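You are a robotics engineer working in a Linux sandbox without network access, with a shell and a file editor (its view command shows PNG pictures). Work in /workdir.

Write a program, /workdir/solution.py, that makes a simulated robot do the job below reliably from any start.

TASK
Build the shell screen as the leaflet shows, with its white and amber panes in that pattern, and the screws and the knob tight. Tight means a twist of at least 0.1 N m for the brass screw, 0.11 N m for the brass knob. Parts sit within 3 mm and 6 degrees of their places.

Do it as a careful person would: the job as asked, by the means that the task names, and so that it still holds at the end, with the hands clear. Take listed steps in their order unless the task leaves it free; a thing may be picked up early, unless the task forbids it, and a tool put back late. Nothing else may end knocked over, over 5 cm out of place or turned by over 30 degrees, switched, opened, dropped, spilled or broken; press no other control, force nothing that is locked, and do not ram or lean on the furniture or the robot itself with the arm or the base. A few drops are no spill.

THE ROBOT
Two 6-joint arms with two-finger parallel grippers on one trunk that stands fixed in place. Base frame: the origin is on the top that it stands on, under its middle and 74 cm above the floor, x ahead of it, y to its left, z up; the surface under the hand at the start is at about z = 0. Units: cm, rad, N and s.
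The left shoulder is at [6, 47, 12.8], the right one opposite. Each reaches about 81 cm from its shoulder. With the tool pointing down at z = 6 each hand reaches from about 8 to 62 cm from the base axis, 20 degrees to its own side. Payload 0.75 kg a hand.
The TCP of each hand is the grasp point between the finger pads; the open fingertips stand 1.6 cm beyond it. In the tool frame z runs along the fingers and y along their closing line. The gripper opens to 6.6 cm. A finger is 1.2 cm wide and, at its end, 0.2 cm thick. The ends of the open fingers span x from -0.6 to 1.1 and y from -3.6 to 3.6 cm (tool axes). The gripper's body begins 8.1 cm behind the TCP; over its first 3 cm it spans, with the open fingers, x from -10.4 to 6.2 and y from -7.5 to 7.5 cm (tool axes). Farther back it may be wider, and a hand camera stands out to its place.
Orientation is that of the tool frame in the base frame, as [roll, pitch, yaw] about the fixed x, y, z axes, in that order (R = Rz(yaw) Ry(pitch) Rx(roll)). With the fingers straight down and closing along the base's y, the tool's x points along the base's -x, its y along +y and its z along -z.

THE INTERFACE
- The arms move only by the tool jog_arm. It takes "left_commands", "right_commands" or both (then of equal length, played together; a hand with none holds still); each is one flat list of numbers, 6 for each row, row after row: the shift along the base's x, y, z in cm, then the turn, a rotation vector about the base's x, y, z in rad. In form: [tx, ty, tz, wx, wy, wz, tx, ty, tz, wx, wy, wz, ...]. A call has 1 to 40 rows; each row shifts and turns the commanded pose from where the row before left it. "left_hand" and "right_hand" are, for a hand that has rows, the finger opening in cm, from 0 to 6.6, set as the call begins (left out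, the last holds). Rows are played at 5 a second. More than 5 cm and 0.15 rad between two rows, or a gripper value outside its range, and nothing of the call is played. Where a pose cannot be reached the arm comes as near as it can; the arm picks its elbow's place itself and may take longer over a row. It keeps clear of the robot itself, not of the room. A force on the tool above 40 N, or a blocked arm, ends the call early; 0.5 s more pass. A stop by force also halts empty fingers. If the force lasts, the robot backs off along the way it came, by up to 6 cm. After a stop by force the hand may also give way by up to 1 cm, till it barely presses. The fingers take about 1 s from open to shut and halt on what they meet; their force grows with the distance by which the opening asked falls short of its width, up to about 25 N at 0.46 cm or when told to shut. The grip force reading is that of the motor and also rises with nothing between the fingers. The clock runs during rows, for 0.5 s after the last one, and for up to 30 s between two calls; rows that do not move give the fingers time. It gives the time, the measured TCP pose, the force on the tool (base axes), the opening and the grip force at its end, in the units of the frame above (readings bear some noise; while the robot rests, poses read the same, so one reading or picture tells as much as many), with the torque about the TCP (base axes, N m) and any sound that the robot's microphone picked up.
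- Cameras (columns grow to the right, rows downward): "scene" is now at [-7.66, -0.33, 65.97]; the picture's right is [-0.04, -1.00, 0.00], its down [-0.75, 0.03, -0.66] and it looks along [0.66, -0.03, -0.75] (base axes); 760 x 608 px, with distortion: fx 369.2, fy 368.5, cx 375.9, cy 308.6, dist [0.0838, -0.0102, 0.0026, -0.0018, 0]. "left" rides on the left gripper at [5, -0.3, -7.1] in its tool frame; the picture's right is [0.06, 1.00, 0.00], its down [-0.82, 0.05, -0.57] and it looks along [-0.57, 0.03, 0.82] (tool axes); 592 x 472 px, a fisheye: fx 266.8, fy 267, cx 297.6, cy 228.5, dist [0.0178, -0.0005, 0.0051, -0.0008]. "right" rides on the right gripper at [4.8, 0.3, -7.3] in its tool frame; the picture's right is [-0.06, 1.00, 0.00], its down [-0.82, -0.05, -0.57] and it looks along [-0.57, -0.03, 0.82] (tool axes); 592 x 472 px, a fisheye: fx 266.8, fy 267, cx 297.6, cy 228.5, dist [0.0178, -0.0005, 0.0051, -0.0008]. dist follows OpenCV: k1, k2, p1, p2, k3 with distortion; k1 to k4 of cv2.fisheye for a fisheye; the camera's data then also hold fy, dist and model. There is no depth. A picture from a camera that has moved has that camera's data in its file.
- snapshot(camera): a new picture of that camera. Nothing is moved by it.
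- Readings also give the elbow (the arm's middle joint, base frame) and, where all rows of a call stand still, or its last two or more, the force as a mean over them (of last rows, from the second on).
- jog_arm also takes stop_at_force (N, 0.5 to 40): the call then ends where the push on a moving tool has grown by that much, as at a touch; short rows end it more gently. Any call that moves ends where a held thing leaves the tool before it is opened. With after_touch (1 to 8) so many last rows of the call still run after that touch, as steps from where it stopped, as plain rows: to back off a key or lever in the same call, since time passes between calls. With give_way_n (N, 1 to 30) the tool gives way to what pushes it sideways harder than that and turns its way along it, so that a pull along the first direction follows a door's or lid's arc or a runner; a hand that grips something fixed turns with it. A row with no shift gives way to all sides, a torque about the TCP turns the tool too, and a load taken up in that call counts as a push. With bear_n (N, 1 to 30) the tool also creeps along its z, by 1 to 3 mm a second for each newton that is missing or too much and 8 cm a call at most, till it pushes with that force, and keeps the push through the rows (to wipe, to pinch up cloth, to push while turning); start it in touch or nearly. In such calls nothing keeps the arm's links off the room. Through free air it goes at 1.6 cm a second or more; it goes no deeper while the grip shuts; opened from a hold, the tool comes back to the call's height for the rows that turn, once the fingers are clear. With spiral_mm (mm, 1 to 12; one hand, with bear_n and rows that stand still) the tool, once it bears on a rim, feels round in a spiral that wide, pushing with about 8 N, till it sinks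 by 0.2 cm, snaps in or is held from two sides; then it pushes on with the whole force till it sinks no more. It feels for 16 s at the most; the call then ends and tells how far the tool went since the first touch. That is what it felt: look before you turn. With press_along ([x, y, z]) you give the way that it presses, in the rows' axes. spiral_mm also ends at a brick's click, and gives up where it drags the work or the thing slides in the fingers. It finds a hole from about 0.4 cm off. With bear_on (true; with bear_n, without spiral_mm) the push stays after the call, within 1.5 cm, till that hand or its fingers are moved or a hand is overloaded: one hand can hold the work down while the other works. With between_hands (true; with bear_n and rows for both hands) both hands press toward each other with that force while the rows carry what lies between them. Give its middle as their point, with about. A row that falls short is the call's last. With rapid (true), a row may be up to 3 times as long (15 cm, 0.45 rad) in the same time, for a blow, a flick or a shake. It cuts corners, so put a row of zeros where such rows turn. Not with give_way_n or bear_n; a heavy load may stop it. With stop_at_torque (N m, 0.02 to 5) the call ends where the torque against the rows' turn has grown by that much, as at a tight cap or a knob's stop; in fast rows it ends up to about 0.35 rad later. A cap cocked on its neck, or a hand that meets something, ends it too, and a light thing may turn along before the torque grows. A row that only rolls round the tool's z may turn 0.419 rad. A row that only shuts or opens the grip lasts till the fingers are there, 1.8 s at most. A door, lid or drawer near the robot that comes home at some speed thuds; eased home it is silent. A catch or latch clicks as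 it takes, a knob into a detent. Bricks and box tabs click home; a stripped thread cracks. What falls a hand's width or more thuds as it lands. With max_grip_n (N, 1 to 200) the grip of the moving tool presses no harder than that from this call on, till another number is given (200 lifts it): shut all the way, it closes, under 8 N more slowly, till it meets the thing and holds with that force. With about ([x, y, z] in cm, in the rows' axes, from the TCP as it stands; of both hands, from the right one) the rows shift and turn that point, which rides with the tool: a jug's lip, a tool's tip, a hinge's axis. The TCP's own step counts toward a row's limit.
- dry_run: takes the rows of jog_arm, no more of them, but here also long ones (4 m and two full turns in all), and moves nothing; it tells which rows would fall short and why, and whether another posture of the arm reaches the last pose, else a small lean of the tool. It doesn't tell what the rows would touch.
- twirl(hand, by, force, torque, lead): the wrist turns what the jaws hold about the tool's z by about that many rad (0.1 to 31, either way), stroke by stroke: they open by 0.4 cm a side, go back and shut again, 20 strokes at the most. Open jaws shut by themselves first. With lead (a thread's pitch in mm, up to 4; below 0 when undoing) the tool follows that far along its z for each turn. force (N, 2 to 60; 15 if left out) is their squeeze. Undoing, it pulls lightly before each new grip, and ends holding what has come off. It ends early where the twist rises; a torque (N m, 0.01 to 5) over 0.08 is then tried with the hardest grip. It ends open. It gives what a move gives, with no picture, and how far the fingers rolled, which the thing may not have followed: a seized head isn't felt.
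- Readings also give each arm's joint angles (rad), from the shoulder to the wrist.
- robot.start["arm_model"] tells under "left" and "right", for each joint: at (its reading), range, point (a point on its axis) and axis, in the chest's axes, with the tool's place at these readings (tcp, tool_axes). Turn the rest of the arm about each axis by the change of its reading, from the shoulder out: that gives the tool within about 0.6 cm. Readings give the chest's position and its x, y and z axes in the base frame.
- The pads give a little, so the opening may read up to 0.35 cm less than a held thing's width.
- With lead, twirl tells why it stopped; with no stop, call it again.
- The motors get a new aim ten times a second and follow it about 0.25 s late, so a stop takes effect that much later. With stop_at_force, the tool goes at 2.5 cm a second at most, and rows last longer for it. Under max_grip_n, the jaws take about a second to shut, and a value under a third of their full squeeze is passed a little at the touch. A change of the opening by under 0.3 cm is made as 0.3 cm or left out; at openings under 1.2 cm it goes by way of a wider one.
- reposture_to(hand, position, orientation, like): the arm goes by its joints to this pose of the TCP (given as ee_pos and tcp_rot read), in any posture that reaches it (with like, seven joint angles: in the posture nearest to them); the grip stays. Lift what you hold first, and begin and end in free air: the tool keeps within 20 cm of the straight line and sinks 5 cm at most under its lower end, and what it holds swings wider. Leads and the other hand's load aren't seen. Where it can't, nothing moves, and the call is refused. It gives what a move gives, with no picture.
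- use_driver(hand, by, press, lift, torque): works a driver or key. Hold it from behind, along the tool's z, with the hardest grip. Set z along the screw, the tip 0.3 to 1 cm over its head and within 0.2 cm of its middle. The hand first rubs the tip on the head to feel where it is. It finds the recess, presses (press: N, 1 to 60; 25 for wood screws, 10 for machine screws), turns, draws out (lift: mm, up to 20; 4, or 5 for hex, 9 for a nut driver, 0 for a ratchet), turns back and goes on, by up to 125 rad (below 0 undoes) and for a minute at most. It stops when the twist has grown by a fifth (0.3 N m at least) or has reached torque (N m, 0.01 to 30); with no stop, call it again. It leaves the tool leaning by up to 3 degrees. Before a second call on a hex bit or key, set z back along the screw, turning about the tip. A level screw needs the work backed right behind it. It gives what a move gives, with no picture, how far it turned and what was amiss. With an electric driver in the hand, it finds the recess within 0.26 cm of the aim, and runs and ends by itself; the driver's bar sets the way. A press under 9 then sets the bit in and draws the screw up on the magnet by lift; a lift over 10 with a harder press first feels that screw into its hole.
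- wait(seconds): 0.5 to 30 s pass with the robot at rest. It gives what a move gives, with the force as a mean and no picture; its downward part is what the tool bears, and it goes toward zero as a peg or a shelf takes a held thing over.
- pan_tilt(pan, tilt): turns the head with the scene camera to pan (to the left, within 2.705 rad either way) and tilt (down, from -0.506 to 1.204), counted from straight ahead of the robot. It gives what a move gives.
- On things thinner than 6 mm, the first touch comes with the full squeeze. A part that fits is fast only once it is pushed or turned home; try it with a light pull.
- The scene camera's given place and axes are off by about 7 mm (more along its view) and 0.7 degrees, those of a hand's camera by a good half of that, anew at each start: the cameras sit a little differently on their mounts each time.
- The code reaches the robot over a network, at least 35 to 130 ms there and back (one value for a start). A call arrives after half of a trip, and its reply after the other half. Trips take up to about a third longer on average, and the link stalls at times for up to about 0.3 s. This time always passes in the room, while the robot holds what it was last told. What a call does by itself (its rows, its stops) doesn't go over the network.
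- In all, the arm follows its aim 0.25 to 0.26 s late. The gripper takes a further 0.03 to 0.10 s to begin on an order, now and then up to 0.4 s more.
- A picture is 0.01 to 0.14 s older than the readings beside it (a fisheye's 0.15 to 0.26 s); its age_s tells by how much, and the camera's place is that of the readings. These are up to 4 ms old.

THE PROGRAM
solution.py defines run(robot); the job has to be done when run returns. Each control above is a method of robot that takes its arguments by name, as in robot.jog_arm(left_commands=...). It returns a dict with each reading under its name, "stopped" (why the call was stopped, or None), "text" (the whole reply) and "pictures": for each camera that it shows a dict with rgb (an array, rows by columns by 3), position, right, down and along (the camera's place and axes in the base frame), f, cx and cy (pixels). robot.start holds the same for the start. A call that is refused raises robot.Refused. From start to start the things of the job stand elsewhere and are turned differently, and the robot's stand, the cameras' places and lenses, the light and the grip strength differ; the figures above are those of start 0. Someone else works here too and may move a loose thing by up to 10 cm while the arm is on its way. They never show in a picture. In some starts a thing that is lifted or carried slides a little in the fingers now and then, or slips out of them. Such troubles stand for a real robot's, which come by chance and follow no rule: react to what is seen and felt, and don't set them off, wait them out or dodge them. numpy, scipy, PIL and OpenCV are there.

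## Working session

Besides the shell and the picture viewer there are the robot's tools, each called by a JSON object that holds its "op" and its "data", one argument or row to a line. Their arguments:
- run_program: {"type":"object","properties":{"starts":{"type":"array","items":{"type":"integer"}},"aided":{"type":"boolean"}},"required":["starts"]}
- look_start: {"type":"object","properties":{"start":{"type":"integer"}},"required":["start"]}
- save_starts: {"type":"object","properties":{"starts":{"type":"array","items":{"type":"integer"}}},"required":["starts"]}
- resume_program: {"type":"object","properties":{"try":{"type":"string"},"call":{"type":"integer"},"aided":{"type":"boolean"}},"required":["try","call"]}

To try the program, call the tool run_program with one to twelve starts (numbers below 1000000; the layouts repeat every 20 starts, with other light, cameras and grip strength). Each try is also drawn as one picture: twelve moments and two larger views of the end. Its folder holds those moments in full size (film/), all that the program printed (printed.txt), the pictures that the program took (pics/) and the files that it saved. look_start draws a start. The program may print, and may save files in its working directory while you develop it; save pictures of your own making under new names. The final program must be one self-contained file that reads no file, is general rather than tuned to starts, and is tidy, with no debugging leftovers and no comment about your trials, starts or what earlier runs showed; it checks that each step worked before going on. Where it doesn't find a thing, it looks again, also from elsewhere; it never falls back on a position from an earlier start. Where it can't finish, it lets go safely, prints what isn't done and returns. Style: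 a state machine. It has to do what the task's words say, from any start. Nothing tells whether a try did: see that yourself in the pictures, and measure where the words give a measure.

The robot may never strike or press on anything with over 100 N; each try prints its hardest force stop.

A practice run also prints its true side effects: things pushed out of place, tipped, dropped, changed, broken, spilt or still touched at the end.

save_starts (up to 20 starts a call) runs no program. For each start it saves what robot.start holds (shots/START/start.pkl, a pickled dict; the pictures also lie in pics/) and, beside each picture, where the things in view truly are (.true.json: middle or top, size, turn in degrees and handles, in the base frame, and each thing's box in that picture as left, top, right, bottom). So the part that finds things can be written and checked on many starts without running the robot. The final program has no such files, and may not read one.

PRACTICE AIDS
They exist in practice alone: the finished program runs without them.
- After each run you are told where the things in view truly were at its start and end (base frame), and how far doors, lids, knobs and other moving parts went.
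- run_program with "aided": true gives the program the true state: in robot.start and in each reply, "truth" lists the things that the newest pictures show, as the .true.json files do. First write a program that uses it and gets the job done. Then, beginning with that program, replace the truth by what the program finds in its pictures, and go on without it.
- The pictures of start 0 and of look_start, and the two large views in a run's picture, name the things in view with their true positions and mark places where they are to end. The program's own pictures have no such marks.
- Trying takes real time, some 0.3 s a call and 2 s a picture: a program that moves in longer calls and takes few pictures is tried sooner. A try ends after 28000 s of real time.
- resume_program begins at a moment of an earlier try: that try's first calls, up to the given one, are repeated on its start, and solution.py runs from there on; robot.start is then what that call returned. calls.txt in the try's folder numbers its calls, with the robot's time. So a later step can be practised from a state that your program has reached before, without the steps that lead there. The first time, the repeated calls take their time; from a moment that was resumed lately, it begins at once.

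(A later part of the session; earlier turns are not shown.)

```bash
cd /workdir; cat src/c_arm.py
```

```text
# ---------------------------------------------------------------------------------------------
# Arms
# ---------------------------------------------------------------------------------------------

JOINTS = [0, 1, 3, 4, 5, 6]
WAIST, SHOULDER, ELBOW, FOREARM, WRIST, ROLL = range(6)
WIDE_OPEN = 6.6
FULL_GRIP = 200
ROLL_RANGE = 2.85


class Kinematics:
    """An arm's chain of joints, from the model that the robot gives."""

    STRAIGHT_ELBOW = 0.24
    LEAST_ELBOW = 0.36

    def __init__(self, model, chest):
        self.rest = np.array(model["at"])[JOINTS]
        self.limits = np.array(model["range"])[JOINTS] + [0.08, -0.08]
        self.limits[2, 0] = self.LEAST_ELBOW
        self.points = np.array(model["point"])[JOINTS] + chest
        axes = np.array(model["axis"])[JOINTS]
        self.axes = axes / np.linalg.norm(axes, axis=1, keepdims=True)
        self.tool = pose(*np.add(model["tcp"], chest))
        self.tool[:3, :3] = Rotation.from_matrix(np.transpose(model["tool_axes"])).as_matrix()

    def forward(self, joints):
        """The tool's pose, and the joints' twists in base axes as columns."""
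        chain, twists = np.eye(4), []
        turns = Rotation.from_rotvec(self.axes * (joints - self.rest)[:, None]).as_matrix()
        for point, axis, turn in zip(self.points, self.axes, turns):
            link = np.eye(4)
            link[:3, :3], link[:3, 3] = turn, point - turn @ point
            twists.append(np.r_[carry(chain, point), chain[:3, :3] @ axis])
            chain = chain @ link
        points, axes = np.hsplit(np.array(twists), 2)
        return chain @ self.tool, np.c_[np.cross(points, axes), axes].T

    def solve(self, goal, seed):
        """The joint angles near a seed that come closest to a pose."""
        joints, weights = np.array(seed, float), np.array([1, 1, 1, 20, 20, 20])
        for _ in range(40):
            tool, twists = self.forward(joints)
            miss = gap(goal, tool) * weights
            if np.abs(miss).max() < 1e-3:
                break
            jacobian = adjoint(pose(*-tool[:3, 3])) @ twists * weights[:, None]
            step = np.linalg.solve(jacobian.T @ jacobian + 0.05 * np.eye(6), jacobian.T @ miss)
            joints += step * min(1, 0.3 / np.abs(step).max())
        return joints

    def reaches(self, goal):
        joints = wrap(self.solve(goal, self.rest))
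        within = np.all((joints > self.limits[:, 0]) & (joints < self.limits[:, 1]))
        return within and np.abs(gap(goal, self.forward(joints)[0])).max() < 0.02


class Arm:
    """Moves one arm to true poses. It allows for the joints' offsets, sag and friction."""

    SLACK = np.array([0.6, 1.5, 1.5, 1, 1, 2]) * 1e-3
    LEARNING = 0.4

    def __init__(self, robot, side):
        start = robot.start
        self.robot, self.side = robot, side
        self.sign = 1 if side == "left" else -1
        self.shoulder = np.array([6, 47 * self.sign])
        self.chain = Kinematics(start["arm_model"][side], start["chest position"])
        self._read(start)
        self._guess_aim()
        self.offsets = np.zeros(6)
        self.mount = self.given_mount = inverse(self.tool) @ camera_pose(start["pictures"][side])

    def _read(self, reply):
        read = pose(*reply[f"{self.side}_ee_pos"])
        read[:3, :3] = Rotation.from_euler("xyz", reply[f"{self.side}_tcp_rot"]).as_matrix()
        self.joints = self.chain.solve(read, np.array(reply[f"{self.side}_joint angles"])[JOINTS])
        self.width = reply[f"{self.side}_gripper_width"]

    def _guess_aim(self):
        """Takes the arm to be commanded to stay where it is. The next move tells how true that was."""
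        self.aim = self.chain.forward(self.joints - self._sag_and_friction(self.joints)[0])[0]
        self.learning = 1

    @property
    def tool(self):
        """Where the tool truly is."""
        return self.chain.forward(self.joints + self.offsets)[0]

    def bearing(self, place):
        """The direction from the shoulder to a place."""
        return np.arctan2(*(place[:2, 3] - self.shoulder)[::-1])

    def leaning(self, goal, point=(0, 0, 0)):
        """A pose, leant outwards about a point of the tool as far as it takes to come within reach."""
        pivot = pose(*carry(goal, point), self.bearing(goal))
        leant = (pivot @ twist([0, 0, 0, 0, -lean, 0]) @ inverse(pivot) @ goal for lean in np.arange(0, 0.3, 0.015))
        return next(filter(self.chain.reaches, leant), goal)

    def _jog(self, aims, width=None, **options):
        """Plays aims, one a row. Tells why the robot stopped early, if it did."""
        rows = list(map(gap, aims, [self.aim, *aims]))
        if width is not None:
            options[f"{self.side}_hand"] = float(width)
        reply = self.robot.jog_arm(**{f"{self.side}_commands": np.ravel(rows).tolist()}, **options)
        self._read(reply)
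        self.aim = aims[-1]
        short = "out of reach" in reply["text"]
        if reply["stopped"] or short:
            self._guess_aim()
        if short:
            raise Trouble(f"the {self.side} arm fell short")
        return reply["stopped"]

    def _sag_and_friction(self, joints):
        """How far each joint hangs from its aim in a posture, and how far it trails when it moves."""
        lever = np.linalg.norm(self.chain.forward(joints)[0][:2, 3] - self.shoulder)
        return np.array([[0, 0.5 * lever, 12, 0, 0, 0], [2.2, 5 + 0.29 * lever, 5.2, 1.8, 3.7, 2.6]]) * 1e-3

    def _play(self, postures, width=None, touching=False):
        """Plays joint readings, one a row. At the end the lead is taken off, or the joints would creep on."""
        resting, joints, ways, aims = self.chain.solve(self.aim, self.joints), self.joints, np.zeros(6), []
        for posture in postures:
            moving = np.abs(posture - joints) > self.SLACK
            ways = np.where(moving, np.sign(posture - joints), ways)
            joints = np.where(moving, posture, joints)
            sag, friction = self._sag_and_friction(joints)
            resting = np.where(ways == 0, resting, joints - sag)
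            aims.append(resting + ways * friction)
        aims += [aims[-1]] * (3 if width is None else max(3, 5 - len(aims))) + [resting]
        aims = [self.aim] + [self.chain.forward(aim)[0] for aim in aims]
        rows = []
        for start, row in zip(aims, map(gap, aims[1:], aims)):
            parts = int(max(np.linalg.norm(row[:3]) / 4.8, np.linalg.norm(row[3:]) / 0.145)) + 1
            rows += [nudged(start, row * (part + 1) / parts) for part in range(parts)]
        for first in range(0, len(rows), 40):
            if why := self._jog(rows[first:first + 40], width):
                raise Trouble(f"the {self.side} arm was stopped: {why}")
        if not touching:
            self.aim = self.chain.forward(resting - self.learning * (joints - self.joints) * (ways != 0))[0]
            self.learning = self.LEARNING

    def follow(self, path, **options):
        """Plays true poses, one a row. The option touching says that something may hold the tool back."""
        postures = list(itertools.accumulate(path, lambda seed, goal: self.chain.solve(goal, seed),
                                             initial=self.joints + self.offsets))
        stretched = min(posture[ELBOW] for posture in postures) < self.chain.STRAIGHT_ELBOW
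        if stretched or np.abs(gap(path[-1], self.chain.forward(postures[-1])[0])).max() > 0.05:
            raise Trouble(f"the {self.side} arm cannot reach that far")
        self._play(postures[1:] - self.offsets, **options)

    def bend_elbow(self):
        """Gets the arm out of a full stretch, from which a straight way may not lead back. The tool rises a little."""
        if self.joints[ELBOW] < self.chain.LEAST_ELBOW:
            joints = self.joints + (0.6 - self.joints[ELBOW]) * np.array([0, -0.8, 1, 0, -0.3, 0])
            goal = self.chain.forward(joints)[0]
            self._read(self.robot.reposture_to(
                hand=self.side, position=goal[:3, 3].tolist(), like=np.insert(joints, 2, 0).tolist(),
                orientation=Rotation.from_matrix(goal[:3, :3]).as_euler("xyz").tolist()))
            self._guess_aim()

    def _slopes(self, point):
        """Where a point of the tool is, and how each joint moves it."""
        tool, twists = self.chain.forward(self.joints + self.offsets)
        here = carry(tool, point)
        return here, (adjoint(pose(*-here)) @ twists)[:3]

    def line_up(self, point, target, height, tolerance=0.06):
        """Brings a point of the tool so high over a target that the shoulder alone lets it down there.

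        The elbow, which sticks and slips the most, stays still.
        """
        for _ in range(8):
            here, slopes = self._slopes(point)
            change = np.zeros(6)
            change[[WAIST, SHOULDER, WRIST]] = np.linalg.solve(slopes[:, [WAIST, SHOULDER, WRIST]], target - here)
            change[SHOULDER] += height / slopes[2, SHOULDER]
            change *= np.linalg.norm(slopes * change, axis=0) > np.array([1, 4, 0, 0, 1, 0]) * tolerance
            if not change.any():
                break
            self._play([self.joints + change])

    def dip(self, depth):
        """Lets the tool down, or up, by the shoulder alone."""
        change = np.eye(6)[SHOULDER] * -depth / self._slopes((0, 0, 0))[1][2, SHOULDER]
        self._play([self.joints + share * change for share in np.linspace(0.25, 1, 4)], touching=depth > 0)

    def _glide(self, start, goal, step):
        """Poses on the straight way to a goal, with a soft start and end. The wrist never winds up."""
        first, last = (np.r_[end[:3, 3], untwist(pose(yaw=-self.bearing(end)) @ end @ DOWNWARD)[3:]]
                       for end in (start, goal))
        turn = max(np.linalg.norm((last - first)[3:]), np.linalg.norm(gap(goal, start)[3:]))
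        count = int(np.ceil(1.25 * max(np.linalg.norm((last - first)[:3]) / step, turn / 0.13) + 0.01))
        speeds = np.minimum(np.minimum(np.arange(1, count + 1), np.arange(count, 0, -1)), 1 + count / 5)
        for six in first + np.outer(np.cumsum(speeds) / speeds.sum(), last - first):
            yield pose(*six[:3], self.bearing(twist(six))) @ twist([0, 0, 0, *six[3:]]) @ DOWNWARD

    def move(self, *goals, step=3.0, **options):
        legs = zip((self.tool, *goals), goals)
        self.follow([target for start, goal in legs for target in self._glide(start, goal, step)], **options)

    def settle(self, goal, point=(0, 0, 0), sideways=0.08, upward=0.3):
        """Nudges the tool until a point of it is this near to its place in the goal."""
        for _ in range(5):
            miss = carry(goal, point) - carry(self.tool, point)
            turn = np.linalg.norm(gap(goal, self.tool)[3:])
            if np.hypot(*miss[:2]) < sideways and abs(miss[2]) < upward and turn < 0.02:
                return
            self.move(goal, step=0.6)
        if (carry(self.tool, point) - carry(goal, point))[2] > upward + 0.2:
            raise Trouble(f"something is under the {self.side} hand")

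    def touch_down(self):
        """Lets the tool down in short steps until something holds it back, by 1 cm at most."""
        for goal in [raised(self.tool, -depth) for depth in (0.25, 0.5, 0.75, 1)]:
            self.move(goal, step=0.3, touching=True)
            if gap(self.tool, goal)[2] > 0.17:
                break

    def grip(self, width, force=FULL_GRIP):
        self._jog([self.aim] * 7, width, max_grip_n=force)

    def roll(self, to, step, point=(0, 0, 0), **options):
        """Rolls the wrist to a clockwise angle, about a point of the tool. Tells whether a twist stopped it."""
        turn = to + self.sign * self.joints[ROLL]
        angles = np.linspace(0, turn, min(40, int(abs(turn) / step) + 1) + 1)
        aims = [self.aim @ pose(*point, angle) @ inverse(pose(*point)) for angle in angles[1:]]
        why = self._jog((aims + aims[-1:] * 3)[:40], **options)
        if why and "torque" not in why and "left the tool" not in why:
            raise Trouble(f"the {self.side} arm was stopped: {why}")
        return bool(why) and "torque" in why

    def snapshot(self):
        picture = self.robot.snapshot(camera=self.side)["pictures"][self.side]
        self.joints = self.chain.solve(camera_pose(picture) @ inverse(self.given_mount), self.joints)
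        return View(picture, self.tool @ self.mount)

    def hide_fingers(self, view):
        for hull in FINGER_HULLS:
            for side in (1, -1):
                view.hide(carry(self.tool, (hull + [0, self.width / 2, 0]) * [1, side, 1]))

    def look(self):
        """A view from the hand, without its own fingers."""
        view = self.snapshot()
        self.hide_fingers(view)
        return view

    def fit_fingers(self, covariance):
        """Corrects the camera's place on the hand by the fingers' outline. Gives the doubt that is left."""
        view, tool = self.snapshot(), self.tool
        corners = [(FINGER_OUTLINE + [0, self.width / 2, 0]) * [1, side, 1] for side in (1, -1)]
        strewn = [(a + share * (b - a), side * (b - a) / np.linalg.norm(b - a))
                  for side, finger in zip((1, -1), corners)
                  for a, b, count in zip(finger, finger[1:], (14, 20, 10, 50))
                  for share in np.linspace(0.06, 0.94, count)]
        points, tangents = map(np.array, zip(*strewn))
        edges = Outline(points, tangents, view.across(tool, points, tangents)[1],
                        np.tile([BLACK, NOTHING], (len(points), 1)), np.zeros((len(points), 2)),
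                        np.ones(len(points), bool))
        rough = align_colours(view, list(silhouettes(view, edges, [BLACK])), tool, covariance)
        found = align_edges(view, edges, rough, tool, covariance)
        if found.score < 0.6:
            raise Trouble(f"the {self.side} camera does not make out its fingers")
        self.mount = inverse(found.pose) @ view.camera
        return found.covariance


class Calibration:
    """A Kalman filter over the arms' joint offsets, the three cameras' mounts and the frame's pose."""

    BLOCKS = {"left": 0, "right": 12, "scene": 24, "frame": 30}
    JOINT_ERRORS = np.array([0.025, 0.015, 0.02, 0.055, 0.04, 0.04])

    def __init__(self, robot, arms):
        self.robot, self.arms = robot, arms
        for arm in arms.values():
            arm.offsets, arm.mount = np.zeros(6), arm.given_mount
        self.head = camera_pose(robot.start["pictures"]["scene"])
        self.frame = np.eye(4)
        arm_doubt = spread(*self.JOINT_ERRORS, *np.zeros(6))
        self.doubt = block_diag(arm_doubt, arm_doubt, spread(0.5, 0.5, 0.8, 0.012, 0.012, 0.012), np.zeros((6, 6)))

    def _block(self, name, skip=0):
        return slice(self.BLOCKS[name] + skip, self.BLOCKS[name] + skip + 6)

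    def _reset(self, block, covariance):
        self.doubt[block, :] = self.doubt[:, block] = 0
        self.doubt[block, block] = covariance

    def set_mount(self, arm, covariance):
        """Takes over the doubt that the fit of an arm's fingers has left."""
        to_camera = adjoint(inverse(arm.mount))
        self._reset(self._block(arm.side, 6), to_camera @ covariance @ to_camera.T)

    def set_frame(self, place, shift, turn):
        """The frame stands flat on the table, within about this shift and turn of a place."""
        self.frame = pose(*place[:2, 3], 0, heading(place))
        self._reset(self._block("frame"), spread(shift, shift, 0.02, 0.001, 0.001, turn))

    def loosen_frame(self, shift, turn):
        """The frame may have been nudged by about this much."""
        self.doubt[self._block("frame"), self._block("frame")] += spread(shift, shift, 0, 0, 0, turn)

    def turn_frame_round(self):
        """Swaps the names of the frame's two like ends."""
        self.frame = self.frame @ HALF_TURN
        swap = block_diag(np.eye(self.BLOCKS["frame"]), adjoint(HALF_TURN))
        self.doubt = swap @ self.doubt @ swap.T

    def overview(self):
        return View(self.robot.snapshot(camera="scene")["pictures"]["scene"], self.head)

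    def sight_frame(self, view, shape, arm=None, others=(), least_score=0.6):
        """Fits the frame in a view of the head or of an arm. A good fit corrects everything."""
        effects = np.zeros((6, len(self.doubt)))
        if arm is None:
            effects[:, self._block("scene")] = adjoint(view.camera)
        else:
            joints = self._block(arm.side)
            self.doubt[joints, joints] += spread(*0.025 * self.JOINT_ERRORS)
            effects[:, joints] = arm.chain.forward(arm.joints + arm.offsets)[1]
            effects[:, self._block(arm.side, 6)] = adjoint(view.camera)
        effects = -adjoint(inverse(self.frame)) @ effects
        effects[:, self._block("frame")] = np.eye(6)
        prior = effects @ self.doubt @ effects.T + spread(0.01, 0.01, 0.01, 0.0005, 0.0005, 0.0005)
        found = fit(view, shape, self.frame, prior, others)
        if found.score < least_score:
            return False
        gain = self.doubt @ effects.T @ np.linalg.inv(prior)
        self.doubt -= gain @ (prior - found.covariance) @ gain.T
        seen = inverse(view.camera) @ found.pose
        for _ in range(3):
            self._correct(gain @ untwist(inverse(self.frame) @ view.camera @ seen))
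            view.camera = self.head if arm is None else arm.tool @ arm.mount
        return True

    def _correct(self, change):
        """Applies a change. The filter is linear, so a large one leaves some doubt behind."""
        for arm in self.arms.values():
            arm.offsets = arm.offsets + change[self._block(arm.side)]
            arm.mount = arm.mount @ twist(change[self._block(arm.side, 6)])
        self.head = self.head @ twist(change[self._block("scene")])
        self.frame = self.frame @ twist(change[self._block("frame")])
        self.doubt += spread(*0.08 * change)
```

```bash
cd /workdir; sed -n 1,480p src/d_job.py
```

```text
# ---------------------------------------------------------------------------------------------
# The parts and the leaflet's steps
# ---------------------------------------------------------------------------------------------

# What a search looks for, its model (none for the part itself), the places on it for parts,
# and the turns to try where its footprint does not tell them apart.
Stand = namedtuple("Stand", "footprint shape places turns", defaults=[None, [pose()], [pose()]])
# grip: the hand's pose at the part's place. thickness: the part's size between the fingers.
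# symmetry: how many turns about the vertical leave it the same. entry: the height of its foot where it
# first meets the screen. twist: N m at which turning ends. lying: the pose of its model at its place.
Kind = namedtuple("Kind", "name side pieces stand grip thickness symmetry entry twist lying toppled",
                  defaults=[None, np.eye(4), False])
Step = namedtuple("Step", "kind seat deed", defaults=["fit the"])

RAIL_FOOT = 16.15
RAIL_TOP = RAIL_FOOT + RAIL_HEIGHT
PAD_MIDDLE = 0.35
HANDLE_MIDDLE = 6.9
ROUND = 360
FINGER_END = pose(PAD_MIDDLE, 0, FINGERTIP)


def turns(count):
    return [pose(yaw=2 * np.pi * k / count) for k in range(count)]


def pine_stand(length, width, height, *layout):
    """Only the top of a stand offers edges, as its sides may lie in deep shade."""
    top = slab(length / 2, width / 2, height - 0.01, height, PINE)
    sides = slab(length / 2, width / 2, 0, height - 0.01, SHADE)
    return Stand(Footprint(length, width, height, PINE), Shape([top], [sides]), *layout)


ON_RACK = pine_stand(23.2, 7.85, 1.53, [pose(x, 0, 0, np.pi / 2) for x in range(-10, 11, 4)])
ON_HOLDER = pine_stand(3.62, 4.02, 1.93, [pose(z=0.08)], turns(16)[:8])
ON_BLOCK = pine_stand(6.62, 2.84, 0.88, [pose(-1.745), pose(1.745)])

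GROOVED_POST = Kind("post", "left", POST, ON_HOLDER, hand(PAD_MIDDLE, 0, 14.7), 1.6, 2, BASE_TOP)
WHITE_PANE = Kind("white pane", "left", pane(WHITE), ON_RACK, hand(PAD_MIDDLE, 0, 5.7), 0.25, 2, POST_TOP)
AMBER_PANE = WHITE_PANE._replace(name="amber pane", pieces=pane(AMBER))
CROSS_BAR = Kind("cross bar", "right", BAR, Stand(Footprint(5.4, 1.4, 1.55, WOOD)),
                 hand(PAD_MIDDLE, 0, 1.95), 1.15, 2, POST_TOP)
TOP_RAIL = Kind("top rail", "right", RAIL, Stand(Footprint(24.1, 2.5, 1.7, WOOD)),
                hand(PAD_MIDDLE, 0, 1.95), 2.5, 2, POST_TOP)
BRASS_SCREW = Kind("screw", "right", SCREW, ON_BLOCK, hand(0.1, 0, 3.0), 1.08, ROUND, RAIL_TOP, 0.05)
BRASS_KNOB = Kind("knob", "right", KNOB, Stand(Footprint(2.4, 2.4, 2.0, BRASS)),
                  hand(0.1, 0, 2.1), 2.56, ROUND, RAIL_FOOT + STUD_TOP, 0.14)
SCREWDRIVER = Kind("screwdriver", "right", DRIVER, Stand(Footprint(5.4, 3.2, 3.0, HANDLE), turns=turns(2)),
                   hand(0.1, 0, 1.88, np.pi), 3.3, 1, RAIL_TOP + SCREW_HEAD, 0.16,
                   twist([HANDLE_MIDDLE, 0, 1.0, 0, 0.09 - np.pi / 2, 0]))

HOVER = 0.6
TOP_TO_X = twist([0, 0, 0, 0, np.pi / 2, 0])
TOP_TO_Y = twist([0, 0, 0, -np.pi / 2, 0, 0])
QUARTER_TURN = pose(yaw=np.pi / 2)


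def toppled(kind, size, lying, thickness, symmetry, looks=1, x=0.0, **hand_turn):
    """A part on its side. The fingers end just over the floor at x; looks counts the ways it may point."""
    stand = Stand(Footprint(*size, kind.pieces[0][1]), turns=turns(looks))
    grip = hand(x, 0, HOVER, **hand_turn) @ inverse(FINGER_END)
    return kind._replace(stand=stand, grip=grip, thickness=thickness, symmetry=symmetry, lying=lying, toppled=True)


# The ways in which each part may lie after a fall.
LIES = {lies[0].name: lies for lies in [
    [toppled(GROOVED_POST, (15.7, 1.5, 1.5), pose(-7.85, 0, height) @ TOP_TO_X @ turn, thickness, 1, 2)
     for height, turn, thickness in ((0.8, QUARTER_TURN, 1.48), (0.74, pose(), 1.6))],
    *([toppled(kind, (6, 6, 0.25), pose(-3, 0, 0.125) @ TOP_TO_X @ QUARTER_TURN, 6, 4)]
      for kind in (WHITE_PANE, AMBER_PANE)),
    [CROSS_BAR, toppled(CROSS_BAR, (5.4, 1.55, 1.15), pose(0, -0.775, 0.575) @ TOP_TO_Y, 5.96, 2, yaw=np.pi / 2)],
    [TOP_RAIL, toppled(TOP_RAIL, (24.1, 1.7, 2.5), pose(0, -0.84, 1.256) @ TOP_TO_Y, RAIL_HEIGHT, 1, 2, x=-6)],
    [toppled(BRASS_SCREW, (2, 0.9, 0.9), twist([-1, 0, 0.3, 0, -0.15, 0]) @ TOP_TO_X @ QUARTER_TURN, 0.6, 1, 2,
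             x=-0.6, tilt=0.3)],
    [BRASS_KNOB, toppled(BRASS_KNOB, (2.6, 2.6, 2.6), pose(-1.2, 0, 1.31) @ TOP_TO_X @ QUARTER_TURN, 2.56, 1, 8,
                         x=-0.5)],
    [SCREWDRIVER]]}
# Only the right hand reaches the screwdriver's place, so the left one takes it by the shaft and hands it over.
DRIVER_BY_SHAFT = SCREWDRIVER._replace(grip=hand(4.1, 0, 1 + FINGERTIP, np.pi), thickness=0.56, toppled=True)


def across_bays(kinds, height):
    return [Step(kind, pose(x, 0, height)) for kind, x in zip(kinds, (-BAY, 0, BAY))]


LEAFLET = [Step(GROOVED_POST, pose(x, 0, BASE_TOP - TENON)) for x in (-BAY / 2, BAY / 2)]
LEAFLET += across_bays([WHITE_PANE, AMBER_PANE, WHITE_PANE], 2.93)
LEAFLET += across_bays([CROSS_BAR] * 3, 8.98)
LEAFLET += across_bays([AMBER_PANE, WHITE_PANE, AMBER_PANE], 10.55)
LEAFLET += [Step(TOP_RAIL, pose(z=RAIL_FOOT))]
LEAFLET += [Step(BRASS_SCREW, pose(x, 0, RAIL_TOP - SHANK)) for x in (-SCREW_HOLE, SCREW_HOLE)]
LEAFLET += [Step(SCREWDRIVER, pose(x, 0, SCREWDRIVER.entry, np.pi), "tighten a screw with the")
            for x in (-SCREW_HOLE, SCREW_HOLE)]
LEAFLET += [Step(SCREWDRIVER, None, "put back the"), Step(BRASS_KNOB, pose(z=RAIL_TOP))]


# ---------------------------------------------------------------------------------------------
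# The job
# ---------------------------------------------------------------------------------------------

State = Enum("State", "CALIBRATE PARK FIND SEARCH SWEEP GRASP HAND_OVER STAND_UP CARRY INSERT FASTEN TIGHTEN "
                      "STOW CHECK RECOVER GIVE_UP FINISH DONE")

PATIENCE = 6
CLEAR_HEIGHT = 23.0
LOWEST_IN_BAY = 13.2
PIVOT = np.array([0, 0, 0.2])
LIGHT_GRIP = 12
PIVOT_LEAN = 0.32
PRESS = 0.5
STEEPEST_TILT = 1.42
SEEN = 0.43
SURE_STAND = 0.68
IN_STAND = spread(0.2, 0.2, 0.04, 0.01, 0.01, 0.05)
VIEW_MISMATCH = spread(0.03, 0.03, 0.08, 0.002, 0.002, 0.004)
AIM_SHIFTS = [(0, 0)] * 2 + [0.1 * direction(k * 2.4) for k in range(6)]
MEETING = (20, 0, 28)

# Leans of the hand about its fingertips, sideways and forwards, the slightest first.
LEANS = sorted(itertools.product((0, -0.15, 0.15, -0.3, 0.3), (0, -0.15, 0.15, 0.3, 0.45, 0.6)), key=np.linalg.norm)

# Where the frame may stand for the left arm, the best first: its near post's x and y, and its yaw.
BERTHS = [(12.8, 0, 0.28), (12.8, 0, 0.24), (12.8, 0, 0.2), (12.8, 2, 0.08), (12.8, 3.3, 0)]


def tow_path(frame, post, goal):
    """Poses of the frame as its end post (at x = post) is drawn to a point and the other end trails.

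    A long tow keeps some pull on the frame, which takes the trailing end away from the trays.
    """
    path, point, yaw = [frame], carry(frame, (post, 0, 0))[:2], heading(frame)
    outward = np.pi * (post < 0)
    while (distance := np.linalg.norm(goal - point)) > 0.05:
        off_axis = wrap(np.arctan2(*(goal - point)[::-1]) - yaw - outward)
        if distance > 13:
            off_axis = np.clip(off_axis, -1.3, 1.3)
        point = point + min(0.8, distance) * direction(yaw + outward + off_axis)
        yaw += min(0.8, distance) * np.sin(off_axis) / (2 * END_POST)
        path.append(pose(*point, 0, yaw) @ pose(-post))
    return path


def face_match(view, lie, place):
    """How well a lying part's upper face looks as it should, from 0 to 1.

    A white pane is brighter than the table. A post shows a dark line where a groove faces up.
    The rail's stud shows from near.
    """
    if lie.name == TOP_RAIL.name and view.fisheye:
        stud = list(itertools.product(np.linspace(-1, 1, 11), (-0.3, 0, 0.3), (RAIL_HEIGHT + 0.5, STUD_TOP - 0.2)))
        return likeness(sample(view.rgb, view.project(carry(place @ lie.lying, stud))), BRASS).max()
    if lie.name == WHITE_PANE.name:
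        face = carry(place, list(itertools.product((-2, 0, 2), (-2, 0, 2), [0.25])))
        return above(np.median(sample(view.rgb[..., 1], view.project(face))), 165, 8)
    if lie.name == GROOVED_POST.name:
        post, heights = place @ lie.lying, np.arange(0.2, POST_LENGTH, 0.4)
        up = post[2, :3].round()
        across = np.linspace(-0.5, 0.5, 11)[:, None, None] * np.cross(up, (0, 0, 1))
        red = sample(view.rgb[..., 0], view.project(carry(post, 0.7 * up + across + np.outer(heights, (0, 0, 1)))))
        grooved = (up[0] != 0) & (heights > TENON) & (heights < POST_LENGTH - 0.8)
        return np.mean((red.min(0) < 0.7 * red.max(0)) == grooved)
    return 1


def grips(arm, kind):
    """Whether shut fingers stand as far apart as they would on a part. The pads give a little."""
    return max(0.05, 0.85 * kind.thickness - 0.35) < arm.width < kind.thickness + 0.25


def slant_of(held):
    """The angle by which a held screwdriver's tip stands off the hand's axis."""
    x, y, z = held[:3, 3] - PIVOT
    return np.arctan2(np.hypot(x, y), z)


def swing_of(held):
    """The part of that angle that comes of pivoting between the pads."""
    x, _, z = held[:3, 3] - PIVOT
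    return np.arctan2(x, z)


def swung(held, swing):
    """A held screwdriver's pose once it has pivoted to this angle and leans towards neither pad."""
    x, y, z = held[:3, 3] - PIVOT
    turn = Rotation.from_euler("yxy", [-swing_of(held), np.arctan2(y, np.hypot(x, z)), swing])
    return twist([*PIVOT, *turn.as_rotvec()]) @ pose(*-PIVOT) @ held


class Job:
    """The state machine. Each state's method does its work and gives the next state.

    A setback leads by RECOVER and PARK to the stage that the present step has reached.
    The attribute kind is the step's part as it was found: how it lies and which arm has it.
    """

    def __init__(self, robot):
        self.robot = robot
        self.arms = {side: Arm(robot, side) for side in ("left", "right")}
        self.world = Calibration(robot, self.arms)
        self.screen = Shape(FRAME)
        self.berths = {}
        self.done = 0
        self.kind = self.step.kind
        self.stage = State.CALIBRATE
        self.setbacks = 0
        self.place = None
        self.lean = np.eye(4)
        self.stands = []
        self.held = None
        self.driver_home = None

    def run(self, state=State.CALIBRATE):
        while state is not State.DONE:
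            try:
                state = getattr(self, state.name.lower())()
            except (Trouble, self.robot.Refused) as trouble:
                print(f"{state.name}: {trouble}")
                self.setbacks += 1
                if self.setbacks <= PATIENCE:
                    state = State.RECOVER
                else:
                    state = State.GIVE_UP if self.setbacks <= 2 * PATIENCE else State.DONE
        if self.done < len(LEAFLET):
            print("Not done:", ", ".join(f"{step.deed} {step.kind.name}" for step in LEAFLET[self.done:]))

    @property
    def step(self):
        return LEAFLET[min(self.done, len(LEAFLET) - 1)]

    @property
    def arm(self):
        return self.arms[self.kind.side]

    @property
    def helper(self):
        return next(arm for arm in self.arms.values() if arm is not self.arm)

    @property
    def seat(self):
        return self.world.frame @ self.step.seat

    def reach_stage(self, stage):
        self.stage = stage
        return stage

    def count_step(self):
        """The present step is done: the model of the screen grows by its part."""
        self.done += 1
        self.kind, self.setbacks = self.step.kind, 0
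        built = [piece for step in LEAFLET[:self.done] if step.kind is not SCREWDRIVER
                 for piece in moved(step.kind.pieces, step.seat)]
        self.screen = Shape(FRAME + [piece for piece in built if piece[1] == WOOD],
                            [piece for piece in built if piece[1] != WOOD])
        self.stage = State.FIND

    # ----- Ways through the room

    def travel(self, arm, goal, height=CLEAR_HEIGHT, **options):
        """Up, across and down."""
        ends = [raised(end, max(0, height - end[2, 3])) for end in (arm.tool, goal)]
        arm.move(*map(arm.leaning, ends), goal, **options)

    def withdraw(self, arm):
        """Parks an arm, with what it holds, out of the other's way and out of the head's view."""
        rest, height = hand(22, 31 * arm.sign, 26, -0.6 * arm.sign), CLEAR_HEIGHT
        if arm is self.arm and self.held is not None:
            height = max(self.kind.entry + 1.6 + self.held[2, 3], 20)
            rest = hand(15, 20 * arm.sign, height)
        if np.linalg.norm(gap(rest, arm.tool)[:3]) > 2:
            self.travel(arm, rest, height)

    def surveys(self, arm, places):
        """Views of the table, each with the arm that took it: from the head, then from a hand."""
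        yield self.world.overview(), None
        for x, y in places:
            self.travel(arm, hand(x, y * arm.sign, 26, 0, 0.1), width=WIDE_OPEN)
            yield arm.look(), arm

    # ----- The frame

    def find_frame(self):
        last = self.world.frame
        for view, arm in self.surveys(self.helper, [(16, 8), (24, 14)]):
            for guess in [last, *scan(view, Footprint(24.5, 9.2, 2.9, WOOD), 0, (8, 52, -24, 24), 2)]:
                turned = np.cos(heading(guess) - heading(last)) < 0
                self.world.set_frame(guess @ HALF_TURN if turned else guess, 0.5, 0.04)
                if self.world.sight_frame(view, self.screen, arm):
                    return
        self.world.set_frame(last, 0.5, 0.04)
        raise Trouble("the frame is not to be seen")

    def sight_frame(self, arm):
        """Fits the frame in a new view from a hand: near where it was, or else farther off."""
        view = arm.look()
        if not self.world.sight_frame(view, self.screen, arm):
            self.world.loosen_frame(0.4, 0.04)
            if not self.world.sight_frame(view, self.screen, arm):
                raise Trouble("the frame is not where it was")
        return view

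    def choose_berths(self, view):
        """For each arm, the best berth whose outer edge is bare table."""
        for corners, _ in FRAME:
            view.hide(carry(self.world.frame, corners))
        for arm in self.arms.values():
            berths = [pose(x, y * arm.sign, 0, yaw * arm.sign) @ pose(END_POST) for x, y, yaw in BERTHS]
            edge = np.linspace((-4, 5.6 * arm.sign, 0), (12.8, 5.6 * arm.sign, 0), 30)
            pixels = view.project(np.array([carry(berth, edge) for berth in berths]))
            blocked = (view.shows(pixels) * (sample(likeness(view.rgb, TABLE), pixels) < 0.5)).sum(1)
            self.berths[arm.side] = berths[np.argmin(np.maximum(blocked, 1))]

    def calibrate(self):
        """Finds each camera's place on its hand, then the joints' offsets from views of the frame."""
        self.world = Calibration(self.robot, self.arms)
        for arm in self.arms.values():
            self.travel(arm, hand(4, 22 * arm.sign, 6, 0, -0.4))
            covariance = spread(0.35, 0.35, 0.35, 0.008, 0.008, 0.008)
            for width in (WIDE_OPEN, 2):
                arm.grip(width)
                covariance = arm.fit_fingers(covariance)
            self.world.set_mount(arm, covariance)
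            self.withdraw(arm)
        self.find_frame()
        for arm in self.arms.values():
            frame = self.world.frame
            for turn, distance, tilt, height in ((0.5, 18, 0.45, 22), (0, 12, 0.1, 23), (-0.5, 18, 0.3, 27)):
                yaw = arm.bearing(frame) + turn * arm.sign
                arm.move(hand(*(frame[:2, 3] - distance * direction(yaw)), height, yaw, tilt), width=WIDE_OPEN)
                self.sight_frame(arm)
            self.withdraw(arm)
        view = self.world.overview()
        if not self.world.sight_frame(view, self.screen):
            raise Trouble("the frame has moved")
        self.choose_berths(view)
        ends = carry(self.world.frame, [(-END_POST, 0, 0), (END_POST, 0, 0)])[:, :2]
        if np.linalg.norm(ends - BERTHS[0][:2], axis=1).argmin():
            self.world.turn_frame_round()
        self.stage = State.FIND
        return State.PARK

    def tow_reach(self, way, arm, grip, over):
        """As much of the frame's way as an arm can go with a grip and a pose over it (in the frame's axes)."""
        poses = (grip, raised(grip, 1.5), over)
        return list(itertools.takewhile(lambda frame: all(arm.chain.reaches(frame @ each) for each in poses), way))

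    def tow(self, post, goal):
        """Draws the end post at x = post towards a point, with the arm and the grip that get farthest."""
        railed = any(step.kind is TOP_RAIL for step in LEAFLET[:self.done])
        height, thickness = (RAIL_TOP + 0.1, TOP_RAIL.thickness) if railed else (POST_TOP - 2.3, 1.6)
        arms = [self.helper, self.arm] if self.held is None else [self.helper]
        plans = [(arm, hand(post, 0, height, 0, tilt), hand(post - 15 * tilt, 0, height + 5.5, 0, 1.6 * tilt))
                 for tilt in (0, 0.15, 0.3) for arm in arms]
        way = tow_path(self.world.frame, post, goal)
        arm, grip, over = max(plans, key=lambda plan: len(self.tow_reach(way, *plan)))
        self.withdraw(self.helper if arm is self.arm else self.arm)
        self.travel(arm, self.world.frame @ over, height + 5.5, width=5)
        self.sight_frame(arm)
        way = [frame @ grip for frame in self.tow_reach(tow_path(self.world.frame, post, goal), arm, grip, over)]
        if not way:
            raise Trouble("the frame is out of reach")
        arm.move(raised(way[0], 1.5), way[0])
        arm.settle(way[0], sideways=0.15)
        arm.grip(0)
        if abs(arm.width - thickness) > 0.4:
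            raise Trouble("the fingers missed the frame")
        arm.follow(way, touching=True)
        arm.move(pose(*0.7 * gap(way[-1], arm.tool)[:2]) @ way[-1], step=0.5, touching=True)
        self.world.set_frame(arm.tool @ inverse(grip), 0.6, 0.06)
        arm.grip(5)
        arm.move(self.world.frame @ over)
        self.sight_frame(arm)
        self.withdraw(arm)

    def berth(self, side):
        """Brings the frame close, with its far end on a side."""
        for tolerance in np.linspace(0.8, 2, 7) + (self.kind.twist is not None):
            ends = [carry(frame, [(-END_POST, 0, 0), (END_POST, 0, 0)])[:, :2]
                    for frame in (self.world.frame, self.berths[side])]
            (near, far), (near_goal, far_goal) = ends
            far_goal = near + 2 * END_POST * (far_goal - near) / np.linalg.norm(far_goal - near)
            if np.linalg.norm(near - near_goal) > tolerance + 0.2:
                self.tow(-END_POST, near_goal)
            elif np.linalg.norm(far - far_goal) > tolerance:
                self.tow(END_POST, far_goal)
            else:
                return
        raise Trouble("the frame would not go where the arms reach it")

    def park(self):
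        self.berth(self.helper.side if self.kind.toppled else self.arm.side)
        return self.stage

    # ----- Fetching a part

    def facing(self, place):
        """A part's place, turned as far as its shape allows towards a straight wrist."""
        off = wrap(heading(place @ self.kind.grip @ DOWNWARD) - self.arm.bearing(place))
        least = wrap(self.kind.symmetry * off) / self.kind.symmetry
        return place @ pose(yaw=np.clip(least, -ROLL_RANGE, ROLL_RANGE) - off)

    def over_place(self, height=0.0):
        """The hand's pose for the grasp of the part, or that much over it."""
        return self.arm.leaning(raised(self.facing(self.place) @ self.kind.grip @ self.lean, height))

    def opening(self, room):
        """The opening of the fingers that leaves this much room about the part."""
        return min(self.kind.thickness + room, WIDE_OPEN)

    def resting_doubt(self, shift, rise):
        """The doubt about the stand's place, or about the part's if it has none."""
        return spread(shift, shift, rise, 0.007, 0.007, min(0.15, 2 * shift / self.kind.stand.footprint.length))

    def hide_frame(self, view):
        for corners, _ in (slab(12.5, 5, 0, BASE_TOP), slab(12.1, 1.3, 0, 21)):
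            view.hide(carry(self.world.frame, corners))

    def candidates(self, view):
        """Where a view shows parts of the wanted kind, each with its stand, in the order to take them."""
        stand, shape = self.kind.stand, Shape(moved(self.kind.pieces, self.kind.lying))
        self.hide_frame(view)
        area = (6, 56, *sorted((2 * self.arm.sign, 56 * self.arm.sign)))
        found = []
        for rough in scan(view, stand.footprint, TRAY_FLOOR, area, 5):
            stands, doubt = [], self.resting_doubt(0.5, 0.1)
            if stand.shape:
                rough, _, score = best_fit(view, stand.shape, rough @ stand.turns, doubt)
                if score < SURE_STAND:
                    continue
                stands, doubt = [(stand.shape, rough)], IN_STAND
            fits = [best_fit(view, shape, rough @ place @ stand.turns, doubt, stands) for place in stand.places]
            found += [(each, stands) for each in fits if each.score > 0.4 or self.kind is BRASS_SCREW]
        found.sort(key=lambda each: -each[0].score)
        if self.kind is GROOVED_POST:
            found.sort(key=lambda each: (each[0].score < 0.6, round(each[0].pose[0, 3] / 5)))
        return [(each.pose, stands) for each, stands in found[:4]]

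    def sight_place(self, shift, rise):
        """Fits the stand and then the part from the hand over them. Tells whether the part is there."""
        view, doubt, stand = self.arm.look(), self.resting_doubt(shift, rise), self.kind.stand
        if stand.shape:
            found = best_fit(view, stand.shape, self.stands[0][1] @ stand.turns, doubt)
            if found.score < SURE_STAND:
                return False
            self.place = min(found.pose @ stand.places, key=lambda each: np.linalg.norm(gap(each, self.place)[:3]))
            self.stands, doubt = [(stand.shape, found.pose)], IN_STAND
        shape = Shape(moved(self.kind.pieces, self.kind.lying))
        found = best_fit(view, shape, self.place @ stand.turns, doubt, self.stands)
        self.place = found.pose if self.kind.toppled else pose(*found.pose[:3, 3], heading(found.pose))
        return found.score > self.least_score()

    def least_score(self):
        """How well a resting part has to fit its model. The screwdriver's handle is not quite round."""
        return 0.45 if self.step.kind is SCREWDRIVER else 0.58

    def find(self):
        """Looks for the part among its fellows. One without a stand may have fallen there in any way."""
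        if self.setbacks and not self.kind.stand.shape:
            return State.SEARCH
        self.lean = np.eye(4)
        for view, _ in self.surveys(self.arm, [(20, 30), (28, 38), (26, 20)]):
            for self.place, self.stands in self.candidates(view):
                self.travel(self.arm, self.over_place(6), width=self.opening(3))
                if self.sight_place(0.4, 0.15):
                    return State.GRASP
        return State.SEARCH

    def best_lie(self, view, place, shift, rise):
        """The best fit about a place among the ways in which the part may lie, and that way."""
        fits = []
        for lie in LIES[self.kind.name]:
            length, width = lie.stand.footprint[:2]
            angles = np.minimum([0.015 * width, 0.015 * length, 0.8 / length], [0.09, 0.09, 0.3])
            for guess in place @ lie.stand.turns:
                found = fit(view, Shape(moved(lie.pieces, lie.lying)), guess, spread(shift, shift, rise, *angles),
                            [(self.screen, self.world.frame)])
                match = face_match(view, lie, found.pose)
                fits.append((found.score * match, found._replace(score=found.score * (match > 0.5)), lie))
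        return max(fits, key=lambda each: each[0])[1:]

    def clear_lean(self):
```

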